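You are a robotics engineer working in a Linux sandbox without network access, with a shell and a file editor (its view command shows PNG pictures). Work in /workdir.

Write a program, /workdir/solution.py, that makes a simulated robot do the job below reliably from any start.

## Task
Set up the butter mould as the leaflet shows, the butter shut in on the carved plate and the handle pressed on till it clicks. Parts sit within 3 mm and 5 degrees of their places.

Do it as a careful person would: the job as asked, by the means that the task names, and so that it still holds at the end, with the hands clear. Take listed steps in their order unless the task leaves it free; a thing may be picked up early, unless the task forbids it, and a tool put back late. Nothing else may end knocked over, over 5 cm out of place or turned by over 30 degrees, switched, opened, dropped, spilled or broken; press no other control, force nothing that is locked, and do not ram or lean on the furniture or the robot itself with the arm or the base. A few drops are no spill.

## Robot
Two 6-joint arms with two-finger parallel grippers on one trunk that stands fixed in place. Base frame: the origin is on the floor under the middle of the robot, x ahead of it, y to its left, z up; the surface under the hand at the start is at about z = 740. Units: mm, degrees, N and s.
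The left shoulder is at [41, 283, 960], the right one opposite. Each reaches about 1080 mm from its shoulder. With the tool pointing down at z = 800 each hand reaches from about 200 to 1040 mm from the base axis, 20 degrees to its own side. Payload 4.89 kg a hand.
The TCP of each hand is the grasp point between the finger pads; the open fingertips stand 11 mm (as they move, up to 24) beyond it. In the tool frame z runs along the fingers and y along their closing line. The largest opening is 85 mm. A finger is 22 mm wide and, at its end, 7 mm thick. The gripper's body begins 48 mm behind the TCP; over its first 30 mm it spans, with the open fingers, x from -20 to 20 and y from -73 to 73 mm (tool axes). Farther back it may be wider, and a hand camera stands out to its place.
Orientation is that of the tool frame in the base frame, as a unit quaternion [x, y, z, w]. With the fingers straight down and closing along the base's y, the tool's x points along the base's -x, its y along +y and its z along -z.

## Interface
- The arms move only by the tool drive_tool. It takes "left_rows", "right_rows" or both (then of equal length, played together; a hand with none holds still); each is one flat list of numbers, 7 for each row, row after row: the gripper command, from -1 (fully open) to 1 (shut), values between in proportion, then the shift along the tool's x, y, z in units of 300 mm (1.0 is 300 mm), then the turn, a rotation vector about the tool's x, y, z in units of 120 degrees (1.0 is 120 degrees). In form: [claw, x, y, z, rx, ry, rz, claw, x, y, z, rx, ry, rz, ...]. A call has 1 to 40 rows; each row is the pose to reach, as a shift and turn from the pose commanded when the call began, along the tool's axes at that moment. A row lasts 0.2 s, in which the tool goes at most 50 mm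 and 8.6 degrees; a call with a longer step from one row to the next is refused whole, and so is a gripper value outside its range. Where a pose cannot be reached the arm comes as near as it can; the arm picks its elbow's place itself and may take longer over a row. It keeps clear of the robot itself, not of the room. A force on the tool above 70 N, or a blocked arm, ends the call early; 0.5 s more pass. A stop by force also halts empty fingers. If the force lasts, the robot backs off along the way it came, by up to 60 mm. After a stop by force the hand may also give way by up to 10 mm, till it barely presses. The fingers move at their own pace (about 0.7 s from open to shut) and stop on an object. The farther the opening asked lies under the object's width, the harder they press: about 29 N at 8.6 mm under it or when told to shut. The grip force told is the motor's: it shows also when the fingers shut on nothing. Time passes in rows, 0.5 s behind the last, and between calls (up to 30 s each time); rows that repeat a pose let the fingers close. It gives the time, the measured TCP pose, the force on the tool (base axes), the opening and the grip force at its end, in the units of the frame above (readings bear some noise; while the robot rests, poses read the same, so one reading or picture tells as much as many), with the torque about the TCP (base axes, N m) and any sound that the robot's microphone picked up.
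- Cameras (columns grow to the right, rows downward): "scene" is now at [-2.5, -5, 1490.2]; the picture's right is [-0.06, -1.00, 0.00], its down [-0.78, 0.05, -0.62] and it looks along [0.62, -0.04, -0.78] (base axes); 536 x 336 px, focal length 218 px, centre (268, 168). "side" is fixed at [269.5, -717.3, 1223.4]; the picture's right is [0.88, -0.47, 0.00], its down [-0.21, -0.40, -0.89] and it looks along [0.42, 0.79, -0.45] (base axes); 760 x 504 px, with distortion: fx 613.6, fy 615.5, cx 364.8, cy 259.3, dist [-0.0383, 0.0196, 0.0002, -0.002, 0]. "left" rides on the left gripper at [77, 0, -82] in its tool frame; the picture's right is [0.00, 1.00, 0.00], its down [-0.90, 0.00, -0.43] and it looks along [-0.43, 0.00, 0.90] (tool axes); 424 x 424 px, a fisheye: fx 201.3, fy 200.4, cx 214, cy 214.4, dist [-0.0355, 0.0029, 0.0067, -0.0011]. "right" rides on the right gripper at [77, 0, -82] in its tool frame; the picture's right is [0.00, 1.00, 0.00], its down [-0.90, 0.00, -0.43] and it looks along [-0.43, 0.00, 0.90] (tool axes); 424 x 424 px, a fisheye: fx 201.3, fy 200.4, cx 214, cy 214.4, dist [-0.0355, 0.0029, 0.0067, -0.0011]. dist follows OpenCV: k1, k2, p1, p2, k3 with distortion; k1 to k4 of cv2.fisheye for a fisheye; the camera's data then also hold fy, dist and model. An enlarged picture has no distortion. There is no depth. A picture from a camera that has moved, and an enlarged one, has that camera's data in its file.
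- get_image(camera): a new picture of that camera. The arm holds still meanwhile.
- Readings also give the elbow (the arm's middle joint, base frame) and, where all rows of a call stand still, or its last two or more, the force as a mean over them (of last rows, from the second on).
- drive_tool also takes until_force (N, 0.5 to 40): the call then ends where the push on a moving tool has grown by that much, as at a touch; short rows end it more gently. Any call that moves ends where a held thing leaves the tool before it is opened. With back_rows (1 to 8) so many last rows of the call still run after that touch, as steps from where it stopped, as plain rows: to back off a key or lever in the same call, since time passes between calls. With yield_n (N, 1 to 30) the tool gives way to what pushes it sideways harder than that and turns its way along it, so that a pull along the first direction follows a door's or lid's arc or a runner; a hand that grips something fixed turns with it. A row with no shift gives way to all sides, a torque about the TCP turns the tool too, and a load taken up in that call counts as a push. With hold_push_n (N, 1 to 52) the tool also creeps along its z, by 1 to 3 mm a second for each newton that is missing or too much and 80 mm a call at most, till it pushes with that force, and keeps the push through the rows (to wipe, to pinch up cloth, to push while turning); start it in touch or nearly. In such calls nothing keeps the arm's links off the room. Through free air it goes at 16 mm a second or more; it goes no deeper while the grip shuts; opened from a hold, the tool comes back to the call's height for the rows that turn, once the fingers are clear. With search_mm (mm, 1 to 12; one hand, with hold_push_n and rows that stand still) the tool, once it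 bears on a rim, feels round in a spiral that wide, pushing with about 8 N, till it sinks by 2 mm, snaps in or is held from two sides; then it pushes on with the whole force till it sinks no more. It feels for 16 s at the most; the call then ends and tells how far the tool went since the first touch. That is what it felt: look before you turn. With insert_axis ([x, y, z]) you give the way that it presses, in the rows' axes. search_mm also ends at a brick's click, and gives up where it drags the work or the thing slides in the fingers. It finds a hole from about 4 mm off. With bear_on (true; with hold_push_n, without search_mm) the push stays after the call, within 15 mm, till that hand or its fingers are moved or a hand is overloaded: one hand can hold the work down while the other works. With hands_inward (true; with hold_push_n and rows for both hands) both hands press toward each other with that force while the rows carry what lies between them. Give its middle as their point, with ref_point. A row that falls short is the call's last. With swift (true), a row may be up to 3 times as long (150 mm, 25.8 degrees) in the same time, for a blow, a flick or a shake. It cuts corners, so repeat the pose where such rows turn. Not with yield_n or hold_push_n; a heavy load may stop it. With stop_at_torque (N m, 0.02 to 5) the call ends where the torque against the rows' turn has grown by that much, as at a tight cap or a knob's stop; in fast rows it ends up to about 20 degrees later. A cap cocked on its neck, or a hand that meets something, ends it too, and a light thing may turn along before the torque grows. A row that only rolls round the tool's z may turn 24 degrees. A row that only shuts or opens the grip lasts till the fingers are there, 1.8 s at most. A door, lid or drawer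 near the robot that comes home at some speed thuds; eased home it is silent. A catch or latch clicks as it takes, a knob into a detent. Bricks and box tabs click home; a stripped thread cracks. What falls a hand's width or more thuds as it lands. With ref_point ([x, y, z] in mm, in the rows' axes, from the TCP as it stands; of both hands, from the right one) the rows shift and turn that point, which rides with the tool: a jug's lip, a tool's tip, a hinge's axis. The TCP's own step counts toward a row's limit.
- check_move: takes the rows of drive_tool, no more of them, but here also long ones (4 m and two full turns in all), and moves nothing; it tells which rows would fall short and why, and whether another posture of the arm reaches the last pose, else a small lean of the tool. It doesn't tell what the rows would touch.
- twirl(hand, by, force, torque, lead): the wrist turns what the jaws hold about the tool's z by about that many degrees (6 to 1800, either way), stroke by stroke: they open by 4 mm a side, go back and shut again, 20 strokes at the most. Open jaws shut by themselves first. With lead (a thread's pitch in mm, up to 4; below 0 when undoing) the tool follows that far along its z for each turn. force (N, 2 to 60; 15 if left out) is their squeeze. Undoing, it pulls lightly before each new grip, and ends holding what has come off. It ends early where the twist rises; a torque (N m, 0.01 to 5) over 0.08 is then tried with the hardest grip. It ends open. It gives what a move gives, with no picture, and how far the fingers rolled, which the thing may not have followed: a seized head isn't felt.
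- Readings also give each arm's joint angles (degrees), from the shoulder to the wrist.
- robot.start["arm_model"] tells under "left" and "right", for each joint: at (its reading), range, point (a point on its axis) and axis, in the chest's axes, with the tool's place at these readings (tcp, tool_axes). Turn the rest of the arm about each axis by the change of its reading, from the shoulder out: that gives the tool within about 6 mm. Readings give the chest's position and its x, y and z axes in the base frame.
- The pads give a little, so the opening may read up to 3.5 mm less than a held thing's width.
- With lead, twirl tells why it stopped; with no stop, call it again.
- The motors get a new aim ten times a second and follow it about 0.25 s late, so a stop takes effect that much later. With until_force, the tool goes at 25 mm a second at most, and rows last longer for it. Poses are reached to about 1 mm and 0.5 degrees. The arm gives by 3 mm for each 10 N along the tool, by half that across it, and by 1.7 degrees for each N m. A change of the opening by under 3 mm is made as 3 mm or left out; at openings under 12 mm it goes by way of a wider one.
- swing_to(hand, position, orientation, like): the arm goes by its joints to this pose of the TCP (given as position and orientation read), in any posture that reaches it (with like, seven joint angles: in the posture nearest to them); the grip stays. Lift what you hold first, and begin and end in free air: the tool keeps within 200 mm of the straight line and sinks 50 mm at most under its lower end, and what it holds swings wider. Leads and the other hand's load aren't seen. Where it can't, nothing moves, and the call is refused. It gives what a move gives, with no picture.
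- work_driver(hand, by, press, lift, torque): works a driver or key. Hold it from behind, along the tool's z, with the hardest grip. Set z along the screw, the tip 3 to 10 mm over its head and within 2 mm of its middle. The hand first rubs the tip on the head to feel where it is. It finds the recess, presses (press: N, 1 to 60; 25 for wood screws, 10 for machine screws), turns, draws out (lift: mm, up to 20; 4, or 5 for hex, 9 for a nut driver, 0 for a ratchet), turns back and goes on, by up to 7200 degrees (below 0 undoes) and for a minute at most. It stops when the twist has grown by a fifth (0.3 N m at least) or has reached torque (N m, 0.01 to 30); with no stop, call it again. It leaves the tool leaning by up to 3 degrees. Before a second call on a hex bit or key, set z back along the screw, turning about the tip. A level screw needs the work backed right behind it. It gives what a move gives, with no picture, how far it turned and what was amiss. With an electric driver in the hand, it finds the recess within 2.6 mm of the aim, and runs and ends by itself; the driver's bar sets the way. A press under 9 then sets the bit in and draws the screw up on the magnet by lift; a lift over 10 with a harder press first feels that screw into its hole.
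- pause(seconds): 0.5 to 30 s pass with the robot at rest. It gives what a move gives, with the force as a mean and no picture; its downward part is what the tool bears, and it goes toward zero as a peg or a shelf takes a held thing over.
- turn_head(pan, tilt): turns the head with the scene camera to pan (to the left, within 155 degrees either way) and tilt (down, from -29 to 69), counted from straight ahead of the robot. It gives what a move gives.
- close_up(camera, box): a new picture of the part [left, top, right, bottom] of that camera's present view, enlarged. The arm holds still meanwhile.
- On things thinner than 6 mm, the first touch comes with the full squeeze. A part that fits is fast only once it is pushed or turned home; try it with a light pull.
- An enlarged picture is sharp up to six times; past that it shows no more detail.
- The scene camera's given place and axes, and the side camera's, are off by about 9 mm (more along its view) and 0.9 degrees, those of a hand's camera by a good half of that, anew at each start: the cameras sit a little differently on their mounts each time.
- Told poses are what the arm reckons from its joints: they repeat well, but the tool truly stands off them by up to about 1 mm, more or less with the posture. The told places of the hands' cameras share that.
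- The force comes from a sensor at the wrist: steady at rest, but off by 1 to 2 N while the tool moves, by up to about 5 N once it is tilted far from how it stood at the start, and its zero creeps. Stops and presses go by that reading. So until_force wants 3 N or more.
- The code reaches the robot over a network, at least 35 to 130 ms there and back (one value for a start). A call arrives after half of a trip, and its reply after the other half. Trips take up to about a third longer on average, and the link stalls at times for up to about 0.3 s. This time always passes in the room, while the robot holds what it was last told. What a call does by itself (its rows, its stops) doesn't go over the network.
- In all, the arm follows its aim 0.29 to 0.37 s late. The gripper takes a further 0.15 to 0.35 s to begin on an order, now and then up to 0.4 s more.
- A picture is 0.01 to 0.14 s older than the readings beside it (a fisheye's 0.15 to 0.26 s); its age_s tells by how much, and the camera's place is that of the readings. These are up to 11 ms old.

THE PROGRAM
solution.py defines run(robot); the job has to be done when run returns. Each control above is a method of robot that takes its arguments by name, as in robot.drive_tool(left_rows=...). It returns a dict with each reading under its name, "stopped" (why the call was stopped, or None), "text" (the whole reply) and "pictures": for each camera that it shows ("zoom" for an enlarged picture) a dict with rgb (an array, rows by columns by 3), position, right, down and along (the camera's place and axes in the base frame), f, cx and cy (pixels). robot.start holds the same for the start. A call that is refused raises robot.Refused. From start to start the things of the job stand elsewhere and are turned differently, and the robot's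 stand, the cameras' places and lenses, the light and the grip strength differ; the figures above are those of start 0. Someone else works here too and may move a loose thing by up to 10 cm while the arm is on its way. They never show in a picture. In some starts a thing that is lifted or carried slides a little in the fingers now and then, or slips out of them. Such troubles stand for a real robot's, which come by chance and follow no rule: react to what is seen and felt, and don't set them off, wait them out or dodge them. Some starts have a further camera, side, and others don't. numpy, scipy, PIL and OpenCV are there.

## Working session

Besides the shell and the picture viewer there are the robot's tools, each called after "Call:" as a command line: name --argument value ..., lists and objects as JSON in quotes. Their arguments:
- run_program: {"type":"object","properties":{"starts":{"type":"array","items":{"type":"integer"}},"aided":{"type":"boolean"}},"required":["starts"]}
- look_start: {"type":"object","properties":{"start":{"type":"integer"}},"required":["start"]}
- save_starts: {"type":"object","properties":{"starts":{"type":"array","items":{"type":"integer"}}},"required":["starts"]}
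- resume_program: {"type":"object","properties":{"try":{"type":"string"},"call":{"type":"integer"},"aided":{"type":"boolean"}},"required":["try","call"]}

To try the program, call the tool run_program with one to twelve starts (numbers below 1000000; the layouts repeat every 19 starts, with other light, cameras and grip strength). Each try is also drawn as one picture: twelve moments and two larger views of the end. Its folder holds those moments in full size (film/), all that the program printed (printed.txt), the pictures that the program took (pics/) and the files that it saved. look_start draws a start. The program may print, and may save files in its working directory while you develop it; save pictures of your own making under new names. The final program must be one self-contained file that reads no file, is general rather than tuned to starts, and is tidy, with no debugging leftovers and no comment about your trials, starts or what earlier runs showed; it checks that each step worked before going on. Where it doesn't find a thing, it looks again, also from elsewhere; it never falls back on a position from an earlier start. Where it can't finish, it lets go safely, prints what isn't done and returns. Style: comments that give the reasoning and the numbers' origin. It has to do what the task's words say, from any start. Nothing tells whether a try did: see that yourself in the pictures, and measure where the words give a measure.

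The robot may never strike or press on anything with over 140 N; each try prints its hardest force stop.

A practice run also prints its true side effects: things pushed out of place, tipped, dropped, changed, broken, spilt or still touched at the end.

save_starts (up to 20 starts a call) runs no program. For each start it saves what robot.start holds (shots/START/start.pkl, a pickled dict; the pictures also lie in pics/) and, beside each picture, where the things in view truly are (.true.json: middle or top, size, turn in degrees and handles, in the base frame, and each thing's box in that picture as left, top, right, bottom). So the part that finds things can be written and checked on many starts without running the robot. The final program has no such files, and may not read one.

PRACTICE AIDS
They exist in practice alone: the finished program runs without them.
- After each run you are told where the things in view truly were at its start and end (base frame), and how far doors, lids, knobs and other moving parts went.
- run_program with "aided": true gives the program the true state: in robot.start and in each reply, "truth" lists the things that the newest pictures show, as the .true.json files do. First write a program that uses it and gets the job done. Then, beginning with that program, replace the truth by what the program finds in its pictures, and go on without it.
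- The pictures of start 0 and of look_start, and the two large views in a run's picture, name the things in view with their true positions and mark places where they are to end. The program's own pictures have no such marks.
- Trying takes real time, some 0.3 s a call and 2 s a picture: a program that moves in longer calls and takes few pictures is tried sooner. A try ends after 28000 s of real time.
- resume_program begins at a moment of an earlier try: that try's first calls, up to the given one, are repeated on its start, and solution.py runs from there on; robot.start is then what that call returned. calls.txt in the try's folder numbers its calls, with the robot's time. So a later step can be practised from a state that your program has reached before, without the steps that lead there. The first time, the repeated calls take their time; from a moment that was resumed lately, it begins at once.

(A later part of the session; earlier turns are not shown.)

Call:
run_program --starts '[0]' --aided true

```text
start 0: the program ran to its end; ended at 5 s after 13 calls; force stops 0; side effects: none; picture: runs/002_start0/film.png
truly, at the start (base frame, mm): carved plate middle [576.0, -236.0, 761.0], turned -107.0 degrees; long mould side middle [545.0, 150.0, 786.0], turned -90.0 degrees; short mould end middle [670.0, 150.0, 780.0], turned -90.0 degrees; long mould side middle [605.0, 150.0, 786.0], turned -90.0 degrees; short mould end middle [730.0, 150.0, 780.0], turned -90.0 degrees; cold butter pat middle [447.0, -267.0, 757.0], turned -90.0 degrees; mould presser middle [728.0, -9.0, 771.0], turned -129.0 degrees; presser handle middle [693.0, -252.0, 773.0], turned -82.0 degrees; grooved marble slab middle [585.0, -50.0, 765.0], turned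 -90.0 degrees; butter board middle [635.0, -50.0, 752.0], turned -90.0 degrees
truly, at the end (base frame, mm): carved plate middle [576.0, -236.0, 761.0], turned -107.0 degrees; long mould side middle [545.0, 150.0, 786.0], turned -90.0 degrees; short mould end middle [670.0, 150.0, 780.0], turned -90.0 degrees; long mould side middle [605.0, 150.0, 786.0], turned -90.0 degrees; short mould end middle [730.0, 150.0, 780.0], turned -90.0 degrees; cold butter pat middle [447.0, -267.0, 757.0], turned -90.0 degrees; mould presser middle [728.0, -9.0, 771.0], turned -129.0 degrees; presser handle middle [693.0, -252.0, 773.0], turned -82.0 degrees; grooved marble slab middle [585.0, -50.0, 765.0], turned -90.0 degrees; butter board middle [635.0, -50.0, 752.0], turned -90.0 degrees
e {'position': array([ 269.5, -717.3, 1223.4]), 'right': array([ 0.8835, -0.4685,  0.    ]), 'down': array([-0.2125, -0.4007, -0.8912]), 'along': array([ 0.4175,  0.7874, -0.4536]), 'f': 1174.9, 'cx': -21.3, 'cy': 348.2, 'age_s': 0.07, 'rgb': (505, 760, 3)} 1.91 times; it has an f, cx and cy of its own
walls {'position': array([ 269.5, -717.3, 1223.4]), 'right': array([ 0.8835, -0.4685,  0.    ]), 'down': array([-0.2125, -0.4007, -0.8912]), 'along': array([ 0.4175,  0.7874, -0.4536]), 'f': 2740.6, 'cx': 580.0, 'cy': 293.7, 'age_s': 0.073, 'rgb': (505, 760, 3)} 4.47 times; it has an f, cx and cy of its own
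slab {'position': array([ 269.5, -717.3, 1223.4]), 'right': array([ 0.8835, -0.4685,  0.    ]), 'down': array([-0.2125, -0.4007, -0.8912]), 'along': array([ 0.4175,  0.7874, -0.4536]), 'f': 2581.5, 'cx': 420.9, 'cy': 17.9, 'age_s': 0.071, 'rgb': (505, 760, 3)} 4.21 times; it has an f, cx and cy of its own
plate {'position': array([ 269.5, -717.3, 1223.4]), 'right': array([ 0.8835, -0.4685,  0.    ]), 'down': array([-0.2125, -0.4007, -0.8912]), 'along': array([ 0.4175,  0.7874, -0.4536]), 'f': 2892.2, 'cx': -24.8, 'cy': -317.8, 'age_s': 0.096, 'rgb': (505, 760, 3)} 4.71 times; it has an f, cx and cy of its own
presser {'position': array([ 269.5, -717.3, 1223.4]), 'right': array([ 0.8835, -0.4685,  0.    ]), 'down': array([-0.2125, -0.4007, -0.8912]), 'along': array([ 0.4175,  0.7874, -0.4536]), 'f': 4770.9, 'cx': -11.0, 'cy': 111.2, 'age_s': 0.071, 'rgb': (505, 760, 3)} 7.78 times; it has an f, cx and cy of its own
wallsL {'position': array([ 539.3,  208.2, 1151.6]), 'right': array([-3.e-04,  1.e+00, -6.e-04]), 'down': array([9.024e-01, 6.000e-04, 4.310e-01]), 'along': array([ 4.310e-01, -4.000e-04, -9.024e-01]), 'f': 553.7, 'cx': 295.2, 'cy': 347.6, 'age_s': 0.176, 'rgb': (424, 424, 3)} 2.75 times; it has an f, cx and cy of its own
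plateR {'position': array([ 439.5, -217.2, 1152.6]), 'right': array([ 8.e-04,  1.e+00, -7.e-04]), 'down': array([ 9.030e-01, -4.000e-04,  4.295e-01]), 'along': array([ 0.4295, -0.001 , -0.903 ]), 'f': 814.0, 'cx': 229.0, 'cy': 186.8, 'age_s': 0.176, 'rgb': (424, 424, 3)} 4.04 times; it has an f, cx and cy of its own
slabR {'position': array([ 439.6, -217.2, 1152.6]), 'right': array([ 9.e-04,  1.e+00, -7.e-04]), 'down': array([ 9.030e-01, -4.000e-04,  4.295e-01]), 'along': array([ 0.4295, -0.001 , -0.903 ]), 'f': 634.2, 'cx': -71.3, 'cy': 209.3, 'age_s': 0.202, 'rgb': (424, 424, 3)} 3.15 times; it has an f, cx and cy of its own
```

```bash
cd /workdir; ls -R runs/002_start0 | head -70; cat runs/002_start0/calls.txt | head; head -c 1500 runs/002_start0/printed.txt
```

```text
runs/002_start0:
calls.txt
film
film.png
leaf.png
leaf_a.png
leaf_b.png
leaf_c.png
leaf_d.png
leaf_side.png
pics
plate.png
plateR.png
presser.png
printed.txt
slab.png
slabR.png
solution.py
walls.png
wallsL.png

runs/002_start0/film:
00_0s.png
01_0s.png
02_0s.png
03_0s.png
04_0s.png
05_0s.png
06_5s.png
07_5s.png
08_5s.png
09_5s.png
10_5s.png
11_5s.png

runs/002_start0/pics:
000_left.json
000_left.png
000_right.json
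000_right.png
000_scene.json
000_scene.png
000_side.json
000_side.png
001_zoom.json
001_zoom.png
002_zoom.json
002_zoom.png
003_zoom.json
003_zoom.png
004_zoom.json
004_zoom.png
005_zoom.json
005_zoom.png
006_zoom.json
006_zoom.png
007_zoom.json
007_zoom.png
008_zoom.json
008_zoom.png
009_zoom.json
009_zoom.png
010_zoom.json
010_zoom.png
011_zoom.json
011_zoom.png
012_zoom.json
012_zoom.png
013_zoom.json
013_zoom.png
1 0.2 s close_up
2 0.4 s close_up
3 0.7 s close_up
4 0.9 s close_up
5 1.2 s close_up
6 1.5 s close_up
7 2.0 s close_up
8 2.5 s close_up
9 3.2 s close_up
10 3.7 s close_up
leaf {'position': array([  -2.5,   -5. , 1490.2]), 'right': array([-0.0605, -0.9982,  0.    ]), 'down': array([-0.7804,  0.0473, -0.6234]), 'along': array([ 0.6223, -0.0377, -0.7819]), 'f': 860.2, 'cx': 240.3, 'cy': 446.7, 'age_s': 0.09, 'rgb': (336, 536, 3)} 3.95 times; it has an f, cx and cy of its own
leaf_a {'position': array([  -2.5,   -5. , 1490.2]), 'right': array([-0.0605, -0.9982,  0.    ]), 'down': array([-0.7804,  0.0473, -0.6234]), 'along': array([ 0.6223, -0.0377, -0.7819]), 'f': 1624.9, 'cx': 380.0, 'cy': 806.4, 'age_s': 0.073, 'rgb': (336, 536, 3)} 7.47 times; it has an f, cx and cy of its own
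leaf_b {'position': array([  -2.5,   -5.1, 1490.2]), 'right': array([-0.0605, -0.9982,  0.    ]), 'down': array([-0.7804,  0.0473, -0.6234]), 'along': array([ 0.6223, -0.0377, -0.7819]), 'f': 1624.9, 'cx': 58.9, 'cy': 806.4, 'age_s': 0.089, 'rgb': (336, 536, 3)} 7.47 times; it has an f, cx and cy of its own
leaf_c {'position': array([  -2.5,   -5.1, 1490.2]), 'right': array([-0.0605, -0.9982,  0.    ]), 'down': array([-0.7804,  0.0473, -0.6234]), 'along': array([ 0.6223, -0.0377, -0.7819]), 'f': 1624.9, 'cx': 380.0, 'cy': 545.1, 'age_s': 0.081, 'rgb': (336, 536, 3)} 7.47 times; it has an f, cx and cy of its own
leaf_d {'position': array([  -2.5,   -5.1, 1490.2]), 'right': array([-0.0605, -0.9982,  0.    ]), 'down': array([-0.7804,  0.0473, -0.6234]), 'along': array([ 0.6223, -0.0377, -0.7819]), 'f': 1624.9, 'cx': 58.9, 'cy': 545.1, 'age_s': 0.094, 'rgb': (336, 536, 3)} 7.
```

View /workdir/runs/002_start0/leaf_side.png

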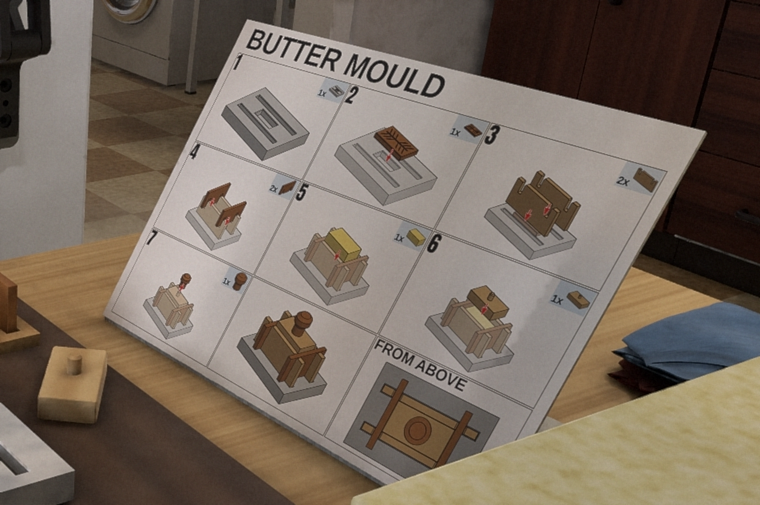

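```bash
cd /workdir/runs/002_start0; python3 -c "
from PIL import Image
W=Image.new('RGB',(1520,1010))
for i,n in enumerate(['walls','slab','plate','presser']):
    W.paste(Image.open(n+'.png'),((i%2)*760,(i//2)*505))
W.save('/workdir/v/a.png')
W=Image.new('RGB',(1272,424))
for i,n in enumerate(['wallsL','plateR','slabR']):
    W.paste(Image.open(n+'.png'),(i*424,0))
W.save('/workdir/v/b.png')
"
```

```text
(no output)
```

View /workdir/v/a.png

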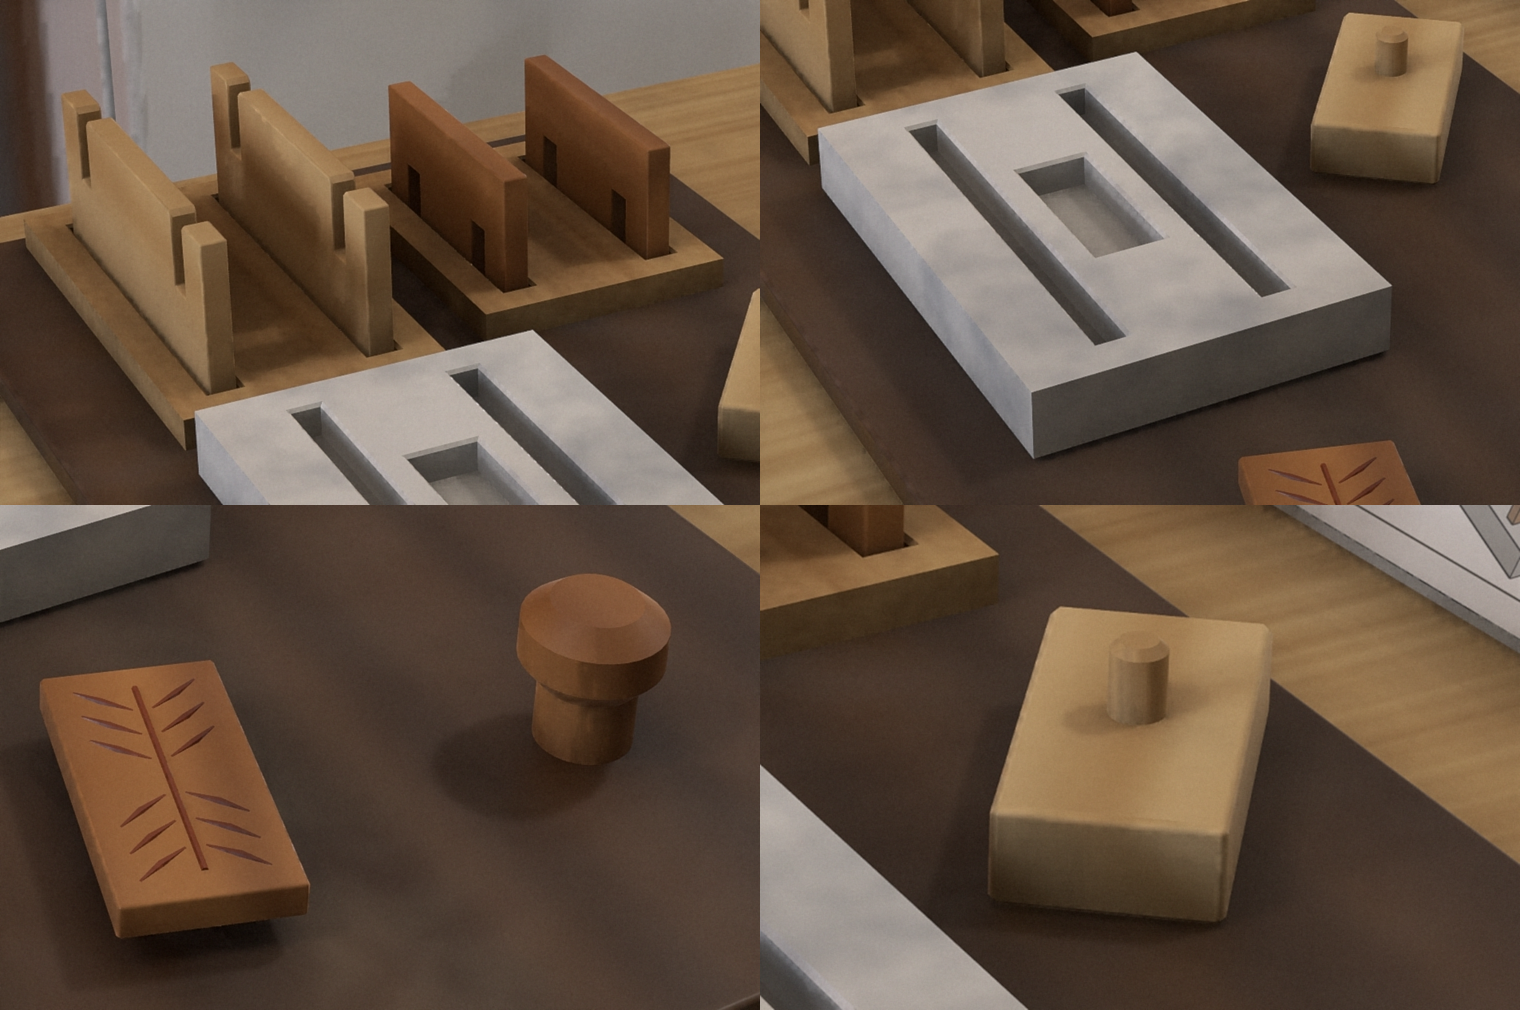

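View /workdir/v/b.png

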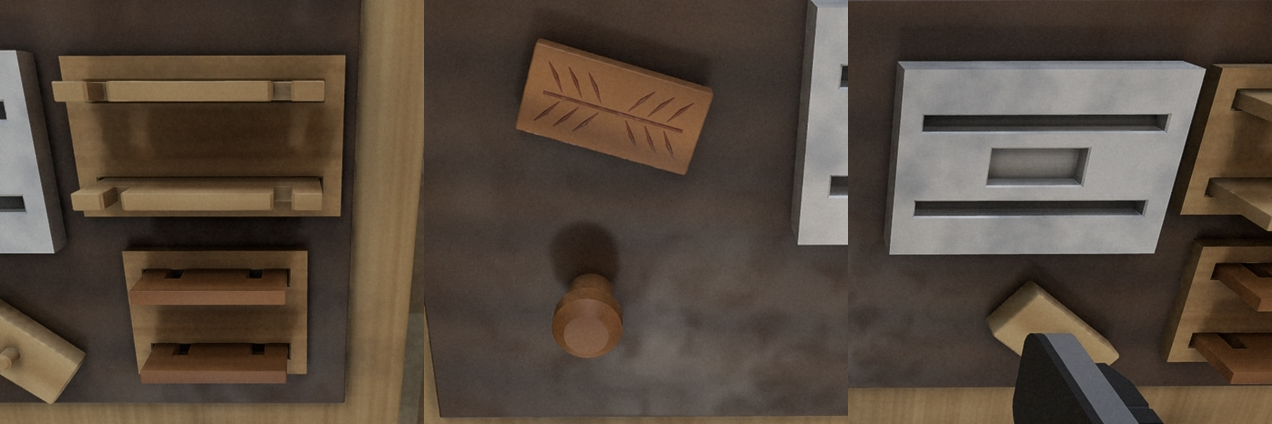

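```bash
cd /workdir
cat > dev.py <<'EOF'
import numpy as np, pickle
from scipy.spatial.transform import Rotation as Rot
DOWN=np.array([[-1.,0,0],[0,1,0],[0,0,-1]])
def Rz(a): return Rot.from_euler('z',a,degrees=True).as_matrix()
def down(yaw=0,pitch=0): return Rz(yaw)@DOWN@Rot.from_euler('y',pitch,degrees=True).as_matrix()
class Arm:
    def __init__(s,robot,name):
        s.robot=robot; s.name=name; s.claw=-1.; s.read(robot.start)
    def read(s,r):
        s.r=r
        s.p=np.array(r[s.name+'_position'],float); s.R=Rot.from_quat(r[s.name+'_orientation']).as_matrix()
        s.f=np.array(r[s.name+'_force']); s.gap=r[s.name+'_finger_gap']
    def move(s,p=None,R=None,gap=None,step=40,hold=0,**kw):
        p=s.p if p is None else np.array(p,float); R=s.R if R is None else R
        if gap is not None: s.claw=float(np.clip(1-2*gap/85,-1,1))
        d=s.R.T@(p-s.p); w=Rot.from_matrix(s.R.T@R).as_rotvec(degrees=True)
        n=int(max(1,np.ceil(np.linalg.norm(d)/step),np.ceil(np.linalg.norm(w)/8)))
        rows=[]
        for i in list(range(1,n+1))+[n]*hold:
            rows+=[s.claw,*(d*i/n/300),*(w*i/n/120)]
        r=s.robot.drive_tool(**{s.name+'_rows':[float(x) for x in rows]},**kw)
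        s.read(r); return r
    def show(s,tag=''):
        r=s.r;n=s.name
        print(tag,'t',r.get('clock'),'p',s.p,'rpy',Rot.from_matrix(s.R@DOWN.T).as_euler('xyz',degrees=True).round(2),'f',s.f,'tq',r[n+'_torque'],'gap',s.gap,r[n+'_finger_force'],'stop',r['stopped'],r.get('sound'))
EOF
cat > solution.py <<'EOF'
import sys,time; sys.path.insert(0,'/workdir')
from dev import *
def run(robot):
    A=Arm(robot,'right'); out=[]
    def snap(tag,box=None):
        r=robot.get_image(camera='right') if box is None else robot.close_up(camera='right',box=box)
        p=list(r['pictures'].values())[0]
        out.append(dict(tag=tag,pic=p,p=A.p,R=A.R,keys=list(r)))
    t=time.time()
    r=A.move([585,-50,900],down()); A.show(); print(r['text'],list(r),list(r['pictures']),time.time()-t)
    r=A.move([585,-50,900],down()); A.show()
    for yaw in (0,90,-90):
        A.move([585,-50,880],down(yaw)); A.show();print(A.r['right_joint angles'])
        t=time.time();snap(f'slab{yaw}'); print(time.time()-t)
        t=time.time();snap(f'slab{yaw}z',[90,90,340,340]); print(time.time()-t)
    A.move([585,-50,830],down(0)); A.show()
    snap('low'); snap('lowz',[90,110,340,360]); snap('lowz2',[170,190,260,280])
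    A.move(gap=0); A.show(); snap('shut'); snap('shutz',[150,200,280,330])
    pickle.dump(out,open('out.pkl','wb'))
    print(out[0]['keys'],out[1]['keys'])
EOF
```

```text
(no output)
```

Call:
run_program --starts '[0]'

```text
start 0: the program ran to its end; ended at 20 s after 18 calls; force stops 0; side effects: none; picture: runs/003_start0/film.png
truly, at the start (base frame, mm): carved plate middle [576.0, -236.0, 761.0], turned -107.0 degrees; long mould side middle [545.0, 150.0, 786.0], turned -90.0 degrees; short mould end middle [670.0, 150.0, 780.0], turned -90.0 degrees; long mould side middle [605.0, 150.0, 786.0], turned -90.0 degrees; short mould end middle [730.0, 150.0, 780.0], turned -90.0 degrees; cold butter pat middle [447.0, -267.0, 757.0], turned -90.0 degrees; mould presser middle [728.0, -9.0, 771.0], turned -129.0 degrees; presser handle middle [693.0, -252.0, 773.0], turned -82.0 degrees; grooved marble slab middle [585.0, -50.0, 765.0], turned -90.0 degrees; butter board middle [635.0, -50.0, 752.0], turned -90.0 degrees
truly, at the end (base frame, mm): carved plate middle [576.0, -236.0, 761.0], turned -107.0 degrees; long mould side middle [545.0, 150.0, 786.0], turned -90.0 degrees; short mould end middle [670.0, 150.0, 780.0], turned -90.0 degrees; long mould side middle [605.0, 150.0, 786.0], turned -90.0 degrees; short mould end middle [730.0, 150.0, 780.0], turned -90.0 degrees; cold butter pat middle [447.0, -267.0, 757.0], turned -90.0 degrees; mould presser middle [728.0, -9.0, 771.0], turned -129.0 degrees; presser handle middle [693.0, -252.0, 773.0], turned -82.0 degrees; grooved marble slab middle [585.0, -50.0, 765.0], turned -90.0 degrees; butter board middle [635.0, -50.0, 752.0], turned -90.0 degrees;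 pastry board middle [630.0, -50.0, 534.0], turned -90.0 degrees; butter mould leaflet middle [954.0, -79.0, 873.0], turned -86.0 degrees; gingerbread roof panel middle [757.0, -298.0, 544.0], turned 0.0 degrees
 t 2.3 p [585.  -49.2 899.1] rpy [-0.23  0.23 -0.12] f [0.2 0.1 0.5] tq [-0.02, 0.0, -0.01] gap 85.1 0.1 stop None None
clock: 2.3
left_position: [617.0, 208.0, 1068.9]
left_orientation: [0.0, 1.0, 0.0, 0.001]
left_force: [0.3, 0.0, -0.2]
left_torque: [0.01, 0.05, 0.01]
left_finger_gap: 85.1
left_finger_force: 0.0
left_joint angles: [7.9, 12.7, 0.0, 86.6, 99.4, 90.0, 7.8]
left_elbow: [152.1, 400.0, 1375.0]
right_position: [585.0, -49.2, 899.1]
right_orientation: [0.001, 1.0, -0.002, -0.002]
right_force: [0.2, 0.1, 0.5]
right_torque: [-0.02, 0.0, -0.01]
right_finger_gap: 85.1
right_finger_force: 0.1
right_joint angles: [23.2, 26.7, 0.0, 93.7, 120.1, 90.1, 23.3]
right_elbow: [232.9, -337.9, 1340.1]
right joints allow a turn about the tool's z of: [150.0, -190.0]
chest position: [0.0, -0.1, 960.0]
chest axes: [[1.0, 0.0001, -0.0001], [-0.0001, 1.0, -0.0001], [0.0001, 0.0001, 1.0]]
head pan, tilt: [-3.5, 51.4] ['stopped', 'text', 'clock', 'left_position', 'left_orientation', 'left_force', 'left_torque', 'left_finger_gap', 'left_finger_force', 'left_joint angles', 'left_elbow', 'right_position', 'right_orientation', 'right_force', 'right_torque', 'right_finger_gap', 'right_finger_force', 'right_joint angles', 'right_elbow', "right joints allow a turn about the tool's z of", 'chest position', 'chest axes', 'head pan, tilt', 'pictures'] [] 1.290379285812378
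 t 3.3 p [584.8 -50.5 900.4] rpy [ 0.    0.   -0.11] f [ 0.1 -0.1  0.5] tq [0.0, 0.0, -0.01] gap 85.1 0.1 stop None None
 t 4.5 p [584.8 -49.5 880.9] rpy [ 0.46 -0.35  0.46] f [-0.3  0.   0.3] tq [-0.02, -0.05, 0.02] gap 85.1 0.1 stop None None
[23.1, 27.7, 0.0, 95.4, 123.6, 89.8, 22.7]
0.7478599548339844
0.5456931591033936
 t 7.9 p [584.9 -50.4 879.9] rpy [ 8.000e-02 -8.000e-02  8.968e+01] f [0.2 0.3 0.1] tq [-0.04, 0.03, 0.0] gap 85.1 0.2 stop None None
[23.1, 27.9, 0.0, 95.0, 122.9, 90.0, -66.6]
0.8713791370391846
0.5617291927337646
 t 13.6 p [585.4 -50.7 879.4] rpy [ -0.32  -0.49 -89.92] f [0.3 0.  0.3] tq [-0.01, 0.06, 0.0] gap 85.1 0.1 stop None None
[23.2, 28.2, 0.0, 94.5, 122.3, 90.3, 113.1]
0.9101636409759521
0.5444333553314209
 t 17.0 p [585.6 -49.7 830.2] rpy [ 0.23 -0.23 -0.  ] f [ 0.2 -0.1  0.5] tq [0.0, 0.02, 0.01] gap 85.1 0.0 stop None None
 t 19.5 p [585.5 -49.6 830. ] rpy [ 0.23 -0.23 -0.12] f [ 0.1 -0.2  0.7] tq [0.02, 0.01, 0.01] gap 0.0 23.5 stop None None
['stopped', 'text', 'taken', 'pictures'] ['stopped', 'text', '1.17 times; it has an f, cx and cy of its own', 'pictures']
```

```bash
cd /workdir/runs/003_start0; cat calls.txt; python3 -c "
import pickle
from PIL import Image
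o=pickle.load(open('out.pkl','rb'))
W=Image.new('RGB',(424*4,424*3))
for i,x in enumerate(o):
    W.paste(Image.fromarray(x['pic']['rgb']),((i%4)*424,(i//4)*424))
    p=x['pic']
    print(x['tag'],(x['R'].T@(p['position']-x['p'])).round(2),(x['R'].T@p['along']).round(4),p['f'],p['cx'],p['cy'])
W.save('/workdir/v/a.png')
"
```

```text
1 2.3 s drive_tool
2 3.3 s drive_tool
3 4.5 s drive_tool
4 4.6 s get_image
5 4.7 s close_up
6 7.9 s drive_tool
7 8.0 s get_image
8 8.1 s close_up
9 13.6 s drive_tool
10 13.7 s get_image
11 13.8 s close_up
12 17.0 s drive_tool
13 17.2 s get_image
14 17.3 s close_up
15 17.4 s close_up
16 19.5 s drive_tool
17 19.6 s get_image
18 19.7 s close_up
slab0 [ 77.43  -1.43 -80.98] [-0.4292 -0.0036  0.9031] 201.3 214.0 214.4
slab0z [ 77.33  -1.73 -80.98] [-0.4284 -0.0048  0.9035] 235.8 209.3 210.3
slab90 [ 78.09   0.67 -80.91] [-4.277e-01 -3.000e-04  9.039e-01] 201.3 214.0 214.4
slab90z [ 78.09   0.67 -80.91] [-4.276e-01 -5.000e-04  9.040e-01] 235.8 209.3 210.3
slab-90 [ 75.82  -0.45 -80.74] [-4.315e-01  3.000e-04  9.021e-01] 201.3 214.0 214.4
slab-90z [ 75.82  -0.55 -80.74] [-4.315e-01  5.000e-04  9.021e-01] 235.8 209.3 210.3
low [ 77.58  -0.78 -80.71] [-0.43   -0.0017  0.9028] 201.3 214.0 214.4
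lowz [ 77.68  -0.68 -80.61] [-0.43   -0.0019  0.9028] 218.0 209.3 163.9
lowz2 [ 77.68  -0.68 -80.61] [-0.43   -0.002   0.9028] 892.2 207.1 112.3
shut [ 77.57  -0.93 -80.92] [-0.43   -0.0012  0.9028] 201.3 214.0 214.4
shutz [ 77.57  -0.93 -80.92] [-0.4301 -0.0012  0.9028] 546.6 208.2 42.7
```

View /workdir/v/a.png

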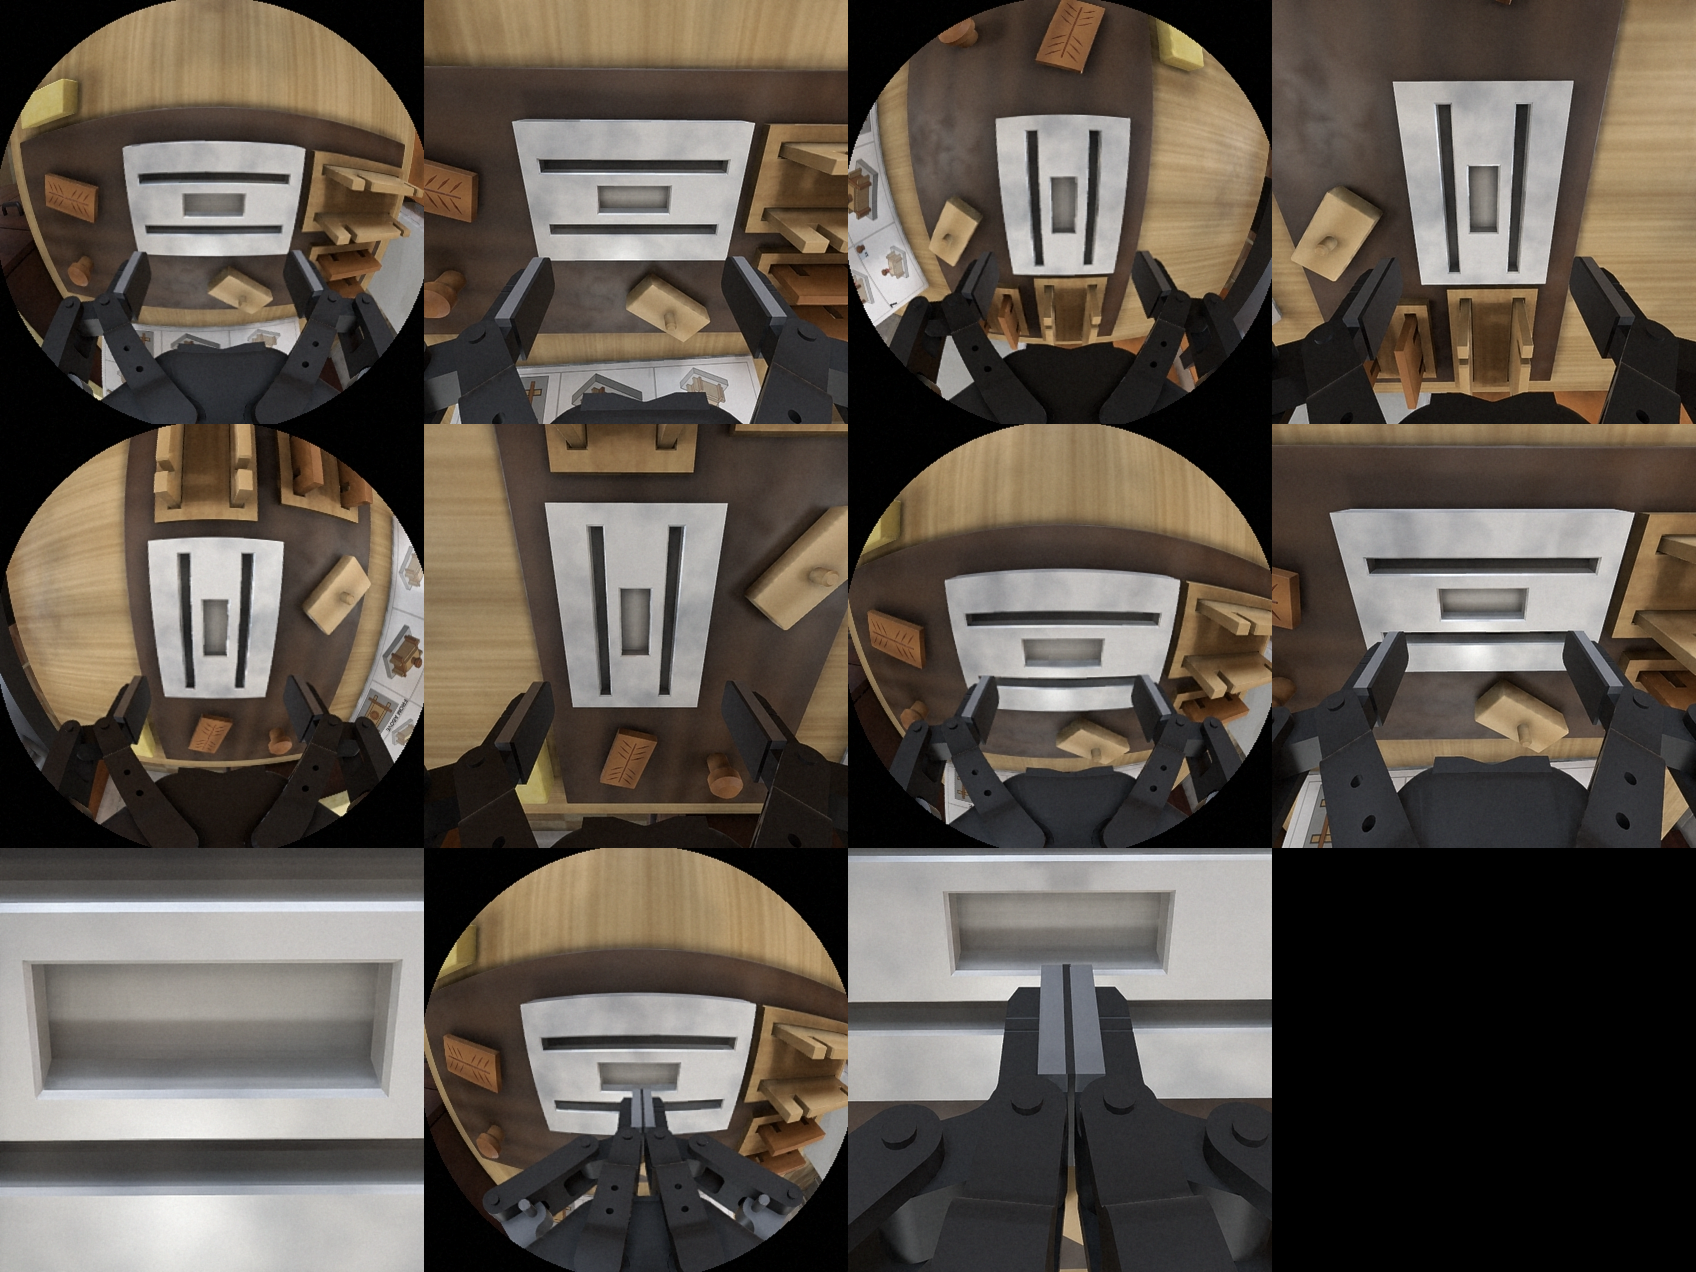

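```bash
cd /workdir; cat >> dev.py <<'EOF'
    def settle(s):
        s.read(s.robot.pause(seconds=0.5))
    def go(s,p=None,R=None,gap=None):
        p=s.p if p is None else np.array(p,float); R=s.R if R is None else R
        s.move(p,R,gap,hold=2)
        for i in range(2):
            if np.linalg.norm(s.p-p)<0.4 and Rot.from_matrix(s.R.T@R).magnitude()<0.004: break
            s.move(p,R,hold=2)
import cv2
def fish(pic,P):
    Rc=np.array([pic['right'],pic['down'],pic['along']]); q=(np.atleast_2d(P)-pic['position'])@Rc.T
    r=np.hypot(q[:,0],q[:,1])+1e-9; th=np.arctan2(r,q[:,2]); k=pic['dist']
    td=th*(1+k[0]*th**2+k[1]*th**4+k[2]*th**6+k[3]*th**8)
    return np.c_[pic['cx']+pic['f']*td*q[:,0]/r, pic['cy']+pic['fy']*td*q[:,1]/r]
class Cam:
    def __init__(s,arm,out):
        s.arm=arm; s.out=out; s.pic=arm.robot.start['pictures'][arm.name]
        s.t=arm.R.T@(s.pic['position']-arm.p); s.ax={k:arm.R.T@s.pic[k] for k in('right','down','along')}
    def now(s):
        a=s.arm; return dict(s.pic,position=a.p+a.R@s.t,**{k:a.R@v for k,v in s.ax.items()})
    def zoom(s,tag,P,rad):
        c=s.now(); uv=fish(c,P)[0]; h=c['f']*np.arctan(rad/np.linalg.norm(np.array(P)-c['position']))
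        box=[int(max(0,uv[0]-h)),int(max(0,uv[1]-h)),int(min(424,uv[0]+h)),int(min(424,uv[1]+h))]
        r=s.arm.robot.close_up(camera=s.arm.name,box=box)
        s.out.append(dict(tag=tag,pic=r['pictures']['zoom'],p=s.arm.p,R=s.arm.R,gap=s.arm.gap,hand=s.arm.name,truth=r.get('truth'),box=box))
EOF
cat > solution.py <<'EOF'
import sys,time; sys.path.insert(0,'/workdir')
from dev import *
def run(robot):
    A=Arm(robot,'right'); B=Arm(robot,'left'); out=[]; ca=Cam(A,out); cb=Cam(B,out)
    T={}
    for t in robot.start['truth']: T.setdefault(t['name'],[]).append(t)
    S=np.array(T['grooved marble slab'][0]['centre'])+[0,0,13]
    for yaw,pitch,off in ((0,0,(0,0,100)),(90,0,(0,0,100)),(-90,0,(0,0,100)),(0,0,(0,0,55)),(0,-30,(0,0,90)),(0,15,(0,0,100)),(60,-30,(0,0,90)),(-60,-20,(0,0,120))):
        A.go(S+off,down(yaw,pitch)); A.show(); ca.zoom('slab',S,125)
    A.go(S+(0,0,60),down(0))
    ca.zoom('slabL',S+(0,55,0),50);ca.zoom('slabR',S+(0,-55,0),50);ca.zoom('pocket',S,40)
    for g in (85,60,46,38,25,10,0):
        A.go(gap=g); A.show('gap')
        ca.zoom(f'fingers{g}',A.p+A.R@[0,0,0],65)
    # fingertip height by touch on the slab's rim
    for g in (0,10,25,38,46,60,85):
        A.go(S+(-50,0,36),down(0),gap=g)
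        A.move(S+(-50,0,5),step=1.5,until_force=4); A.show(f'touch {g}')
        A.settle(); A.show()
    A.go(S+(0,0,120),gap=85)
    for n,rad in (('carved plate',65),('cold butter pat',65),('mould presser',65),('presser handle',40)):
        P=np.array(T[n][0]['centre'])
        for yaw,pitch,h in ((0,0,65),(80,0,65),(-60,-35,75)):
            A.go(P+(0,0,130),down(yaw,pitch)); A.go(P+(0,0,h)); ca.zoom(n,P,rad); A.move(P+(0,0,130))
    A.go([550,-250,1000],down(0))
    for yaw,pitch,off in ((0,0,(0,0,100)),(90,0,(0,0,100)),(-90,0,(0,0,100)),(0,-30,(0,0,90)),(-60,-20,(0,0,120))):
        B.go(S+off,down(yaw,pitch)); B.show(); cb.zoom('slab',S,125)
    for off,rad in (((-10,200,20),105),((115,200,15),80)):
        for yaw,pitch in ((0,0),(90,0),(-90,0),(0,-35)):
            B.go(S+off+(0,0,80),down(yaw,pitch)); B.show(); cb.zoom('walls',S+off,rad)
    pickle.dump(out,open('out.pkl','wb'))
EOF
```

```text
(no output)
```

Call:
run_program --starts '[0]' --aided true

```text
start 0: the program ran to its end; ended at 358 s after 234 calls; force stops 0; side effects: none; picture: runs/004_start0/film.png
truly, at the start (base frame, mm): carved plate middle [576.0, -236.0, 761.0], turned -107.0 degrees; long mould side middle [545.0, 150.0, 786.0], turned -90.0 degrees; short mould end middle [670.0, 150.0, 780.0], turned -90.0 degrees; long mould side middle [605.0, 150.0, 786.0], turned -90.0 degrees; short mould end middle [730.0, 150.0, 780.0], turned -90.0 degrees; cold butter pat middle [447.0, -267.0, 757.0], turned -90.0 degrees; mould presser middle [728.0, -9.0, 771.0], turned -129.0 degrees; presser handle middle [693.0, -252.0, 773.0], turned -82.0 degrees; grooved marble slab middle [585.0, -50.0, 765.0], turned -90.0 degrees; butter board middle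 [635.0, -50.0, 752.0], turned -90.0 degrees
truly, at the end (base frame, mm): carved plate middle [576.0, -236.0, 761.0], turned -107.0 degrees; long mould side middle [545.0, 150.0, 786.0], turned -90.0 degrees; short mould end middle [670.0, 150.0, 780.0], turned -90.0 degrees; long mould side middle [605.0, 150.0, 786.0], turned -90.0 degrees; short mould end middle [730.0, 150.0, 780.0], turned -90.0 degrees; cold butter pat middle [447.0, -267.0, 757.0], turned -90.0 degrees; mould presser middle [728.0, -9.0, 771.0], turned -129.0 degrees; presser handle middle [693.0, -252.0, 773.0], turned -82.0 degrees; butter board middle [635.0, -50.0, 752.0], turned -90.0 degrees; grooved marble slab middle [585.0, -50.0, 765.0], turned -90.0 degrees; butter mould leaflet middle [954.0, -79.0, 873.0], turned -86.0 degrees; pastry board middle [630.0, -50.0, 534.0], turned -90.0 degrees
truly, parts that move: linen top drawer slides from 0 (shut) to 230 (open) mm: 0 at the start, 0 to 0 on the way, 0 at the end
one None
touch 60 t 117.8 p [535.1 -49.9 796.8] rpy [-0.   -0.34  0.23] f [ 0.2 -0.3  1.1] tq [0.03, 0.03, 0.0] gap 60.0 0.1 stop stopped in row 14 (right hand): the force on the tool changed by as much as was asked; the commanded pose now lies on the row's line, as far along as the tool got None
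 t 118.9 p [535.1 -49.9 796.8] rpy [-0.   -0.34  0.23] f [ 0.2 -0.3  0.6] tq [0.05, 0.03, 0.01] gap 60.0 0.1 stop None None
touch 85 t 127.8 p [535.2 -49.8 788.8] rpy [-0.   -0.23  0.23] f [0.8 0.1 1.7] tq [0.0, 0.08, 0.01] gap 85.1 0.7 stop stopped in row 20 (right hand): the force on the tool changed by as much as was asked; the commanded pose now lies on the row's line, as far along as the tool got None
 t 128.9 p [535.1 -49.8 788.8] rpy [-0.   -0.34  0.23] f [ 0.5 -0.1  1.1] tq [0.0, 0.06, 0.01] gap 85.1 0.5 stop None None
 t 280.9 p [585.8 -50.  878. ] rpy [0.   0.57 0.  ] f [0.6 0.2 0.4] tq [-0.03, 0.07, 0.02] gap 85.1 0.1 stop None None
 t 287.4 p [585.5 -49.3 878. ] rpy [ 0.24 -0.41 90.4 ] f [0.3 0.2 0.6] tq [-0.04, 0.04, 0.02] gap 85.1 0.0 stop None None
 t 291.9 p [586.4 -47.3 878.5] rpy [  0.54  -0.19 144.83] f [-0.3  0.4 -0.2] tq [-0.07, -0.02, 0.04] gap 85.1 0.0 stop None None
 t 299.8 p [585.5 -49.6 867.6] rpy [ -0.14 -30.27   0.51] f [ 1.   0.9 -0.5] tq [-0.11, 0.09, -0.08] gap 85.1 0.0 stop None None
 t 305.6 p [584.8 -49.9 897.9] rpy [ -0.25 -20.19 -59.65] f [0.8 0.4 0. ] tq [-0.06, 0.11, -0.05] gap 85.1 0.1 stop None None
 t 311.3 p [574.9 149.9 877.9] rpy [ 0.11  0.11 -0.23] f [ 0.4 -0.2  0.5] tq [0.02, 0.08, 0.02] gap 85.1 0.1 stop None None
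 t 317.9 p [574.8 149.9 877.9] rpy [-0.32  0.16 89.84] f [0.9 0.  0.4] tq [-0.01, 0.13, 0.02] gap 85.1 0.0 stop None None
 t 326.6 p [574.8 149.5 878.2] rpy [-8.000e-02  8.000e-02 -8.984e+01] f [ 0.8 -0.2  0.4] tq [0.02, 0.12, 0.01] gap 85.1 0.0 stop None None
 t 333.1 p [575.  150.1 878.3] rpy [ -0.04 -35.17   0.13] f [ 1.   1.1 -0.5] tq [-0.13, 0.07, -0.12] gap 85.1 0.0 stop None None
 t 338.3 p [700.1 150.5 873.5] rpy [-0.34  0.    0.23] f [ 0.1 -0.3  0.1] tq [0.03, 0.02, 0.01] gap 85.1 0.1 stop None None
 t 344.8 p [700.6 149.3 873.2] rpy [-2.400e-01  8.000e-02  9.032e+01] f [ 0.3 -0.2  0.4] tq [0.03, 0.04, 0.0] gap 85.1 0.2 stop None None
 t 349.7 p [700.7 153.3 872.6] rpy [2.1000e-01 1.5000e-01 1.6402e+02] f [ 0.4 -0.6  0.4] tq [0.08, 0.07, 0.02] gap 85.1 0.1 stop None None
 t 358.0 p [699.2 150.  872.2] rpy [ -0.27 -34.91   0.08] f [ 1.5  1.  -0.3] tq [-0.14, 0.15, -0.11] gap 85.1 0.0 stop None None
```

```bash
cd /workdir/runs/004_start0; grep -v '^ t' printed.txt | cut -c1-130; head -8 printed.txt | cut -c1-100; python3 -c "
import pickle
from PIL import Image
o=pickle.load(open('out.pkl','rb'))
print([(i,x['tag']) for i,x in enumerate(o)])
W=Image.new('RGB',(424*4,424*3))
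for i,k in enumerate([8,10,11,13,18,20,21,23,24,26,27,29]):
    x=o[k]
    W.paste(Image.fromarray(x['pic']['rgb']),((i%4)*424,(i//4)*424))
for x in o[::3]:
    p=x['pic']
    print(x['tag'],(x['R'].T@(p['position']-x['p'])).round(2),(x['R'].T@p['along']).round(4),p['f'],p['cx'],p['cy'])
W.save('/workdir/v/a.png')
"
```

```text
gap t 56.0 p [585.1 -49.8 838.5] rpy [ 0.   -0.23 -0.34] f [ 0.5 -0.2  0.2] tq [0.02, 0.07, 0.01] gap 85.1 0.0 stop None None
gap t 58.1 p [585.1 -49.8 838.5] rpy [ 0.   -0.23 -0.34] f [ 0.5 -0.2  0.1] tq [0.01, 0.08, 0.01] gap 60.4 0.1 stop None None
gap t 60.2 p [585.1 -49.8 838.5] rpy [ 0.   -0.23 -0.34] f [ 0.6 -0.4  0.2] tq [0.06, 0.09, 0.02] gap 46.4 0.0 stop None None
gap t 62.2 p [585.1 -49.8 838.5] rpy [ 0.   -0.23 -0.34] f [ 0.3 -0.2  0.2] tq [0.01, 0.03, 0.0] gap 38.4 0.1 stop None None
gap t 64.2 p [585.1 -49.8 838.5] rpy [ 0.   -0.23 -0.34] f [ 0.2 -0.3 -0.1] tq [0.03, 0.03, 0.01] gap 25.3 0.0 stop None None
gap t 66.1 p [585.1 -49.8 838.5] rpy [ 0.   -0.23 -0.34] f [ 0.4 -0.3 -0.1] tq [0.04, 0.05, 0.01] gap 10.1 0.0 stop None None
gap t 68.0 p [585.1 -49.8 838.5] rpy [ 0.   -0.23 -0.34] f [ 0.3 -0.2  0.1] tq [0.03, 0.05, 0.0] gap 0.0 21.9 stop None None
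touch 0 t 75.3 p [535.4 -49.7 801.8] rpy [-0.    0.34 -0.34] f [ 0.3 -0.6  0.7] tq [0.09, 0.01, 0.0] gap 0.0 18.9 stop stopped in 
touch 10 t 83.4 p [535.2 -49.6 802. ] rpy [0.   0.   0.23] f [ 0.2 -0.1  0.5] tq [0.0, 0.07, 0.01] gap 10.1 0.1 stop stopped in ro
touch 25 t 91.5 p [534.8 -50.6 801.9] rpy [-0.   -0.23  0.23] f [ 0.3 -0.2  0.9] tq [0.03, 0.02, 0.01] gap 24.9 0.1 stop stopped i
touch 38 t 100.5 p [535.1 -49.6 800.5] rpy [-0.    0.23 -0.34] f [0.8 0.  1.3] tq [0.0, 0.08, 0.0] gap 38.0 0.2 stop stopped in ro
touch 46 t 109.1 p [534.8 -49.6 799.6] rpy [-0.    0.23 -0.34] f [0.8 0.1 1.1] tq [-0.03, 0.09, 0.01] gap 46.0 0.1 stop stopped in
touch 60 t 117.8 p [535.1 -49.9 796.8] rpy [-0.   -0.34  0.23] f [ 0.2 -0.3  1.1] tq [0.03, 0.03, 0.0] gap 60.0 0.1 stop stopped i
touch 85 t 127.8 p [535.2 -49.8 788.8] rpy [-0.   -0.23  0.23] f [0.8 0.1 1.7] tq [0.0, 0.08, 0.01] gap 85.1 0.7 stop stopped in r
 t 5.6 p [585.3 -49.4 877.6] rpy [0.   0.   0.34] f [ 0.  -0.3  1. ] tq [0.04, 0.0, 0.01] gap 85.1 0
 t 9.4 p [584.8 -50.1 878. ] rpy [ 8.000e-02 -8.000e-02  8.984e+01] f [0.1 0.1 0.3] tq [-0.01, 0.01,
 t 18.3 p [584.9 -50.3 878.3] rpy [-8.000e-02  2.400e-01 -9.008e+01] f [ 0.1 -0.2 -0.2] tq [0.02, 0.
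 t 24.8 p [585.3 -50.8 832.6] rpy [0.11 0.11 0.  ] f [ 0.1 -0.2  0.6] tq [0.01, 0.0, 0.0] gap 85.1 0
 t 29.7 p [584.8 -50.8 868.4] rpy [  0.13 -29.66  -0.03] f [-0.8  0.4  0.1] tq [-0.04, -0.13, -0.06]
 t 35.0 p [583.9 -50.5 877.8] rpy [ 0.   15.17  0.  ] f [0.5 0.4 0.3] tq [-0.07, 0.07, 0.01] gap 85.
 t 41.1 p [585.7 -50.  868.2] rpy [  0.21 -29.81  59.92] f [-0.6 -0.1  0.5] tq [0.0, -0.07, 0.02] ga
 t 48.5 p [585.  -49.5 897.9] rpy [ -0.11 -19.61 -60.03] f [ 0.3 -0.1 -0.4] tq [-0.01, -0.01, -0.07]
[(0, 'slab'), (1, 'slab'), (2, 'slab'), (3, 'slab'), (4, 'slab'), (5, 'slab'), (6, 'slab'), (7, 'slab'), (8, 'slabL'), (9, 'slabR'), (10, 'pocket'), (11, 'fingers85'), (12, 'fingers60'), (13, 'fingers46'), (14, 'fingers38'), (15, 'fingers25'), (16, 'fingers10'), (17, 'fingers0'), (18, 'carved plate'), (19, 'carved plate'), (20, 'carved plate'), (21, 'cold butter pat'), (22, 'cold butter pat'), (23, 'cold butter pat'), (24, 'mould presser'), (25, 'mould presser'), (26, 'mould presser'), (27, 'presser handle'), (28, 'presser handle'), (29, 'presser handle'), (30, 'slab'), (31, 'slab'), (32, 'slab'), (33, 'slab'), (34, 'slab'), (35, 'walls'), (36, 'walls'), (37, 'walls'), (38, 'walls'), (39, 'walls'), (40, 'walls'), (41, 'walls'), (42, 'walls')]
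slab [ 77.21  -1.34 -81.1 ] [-4.298e-01 -2.000e-04  9.029e-01] 273.0 211.8 232.4
slab [ 77.66  -0.64 -80.85] [-4.300e-01 -7.000e-04  9.028e-01] 186.2 206.7 177.0
slab [ 7.866e+01 -7.000e-02 -8.150e+01] [-4.311e-01  4.000e-04  9.023e-01] 98.9 211.8 211.8
slabR [ 77.47  -1.17 -80.91] [-4.298e-01 -6.000e-04  9.029e-01] 595.4 447.4 172.6
fingers60 [ 77.47  -1.17 -80.81] [-4.297e-01 -6.000e-04  9.029e-01] 245.2 207.7 69.4
fingers25 [ 77.47  -1.17 -80.81] [-4.297e-01 -6.000e-04  9.029e-01] 245.2 207.7 69.4
carved plate [ 77.41  -1.1  -81.16] [-4.302e-01 -1.000e-04  9.028e-01] 496.2 207.1 188.0
cold butter pat [ 77.4   -1.35 -80.7 ] [-4.303e-01  6.000e-04  9.027e-01] 497.7 210.3 186.4
mould presser [ 77.63  -1.11 -80.59] [-4.302e-01  1.000e-04  9.028e-01] 497.0 207.1 183.4
presser handle [ 77.49  -1.   -80.94] [-0.4304 -0.0016  0.9026] 845.1 209.3 172.1
slab [ 77.93   0.2  -82.42] [-0.4323  0.      0.9017] 276.3 214.3 233.9
slab [ 7.680e+01  7.000e-02 -8.268e+01] [-4.300e-01  1.000e-04  9.028e-01] 98.9 211.8 211.8
walls [ 76.54   0.52 -82.59] [-4.293e-01  1.000e-04  9.032e-01] 311.7 213.1 211.5
walls [ 77.4    0.22 -82.3 ] [-4.304e-01  7.000e-04  9.026e-01] 437.5 214.7 213.0
walls [ 76.57   0.28 -82.84] [-4.296e-01 -5.000e-04  9.030e-01] 309.8 213.3 323.6
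```

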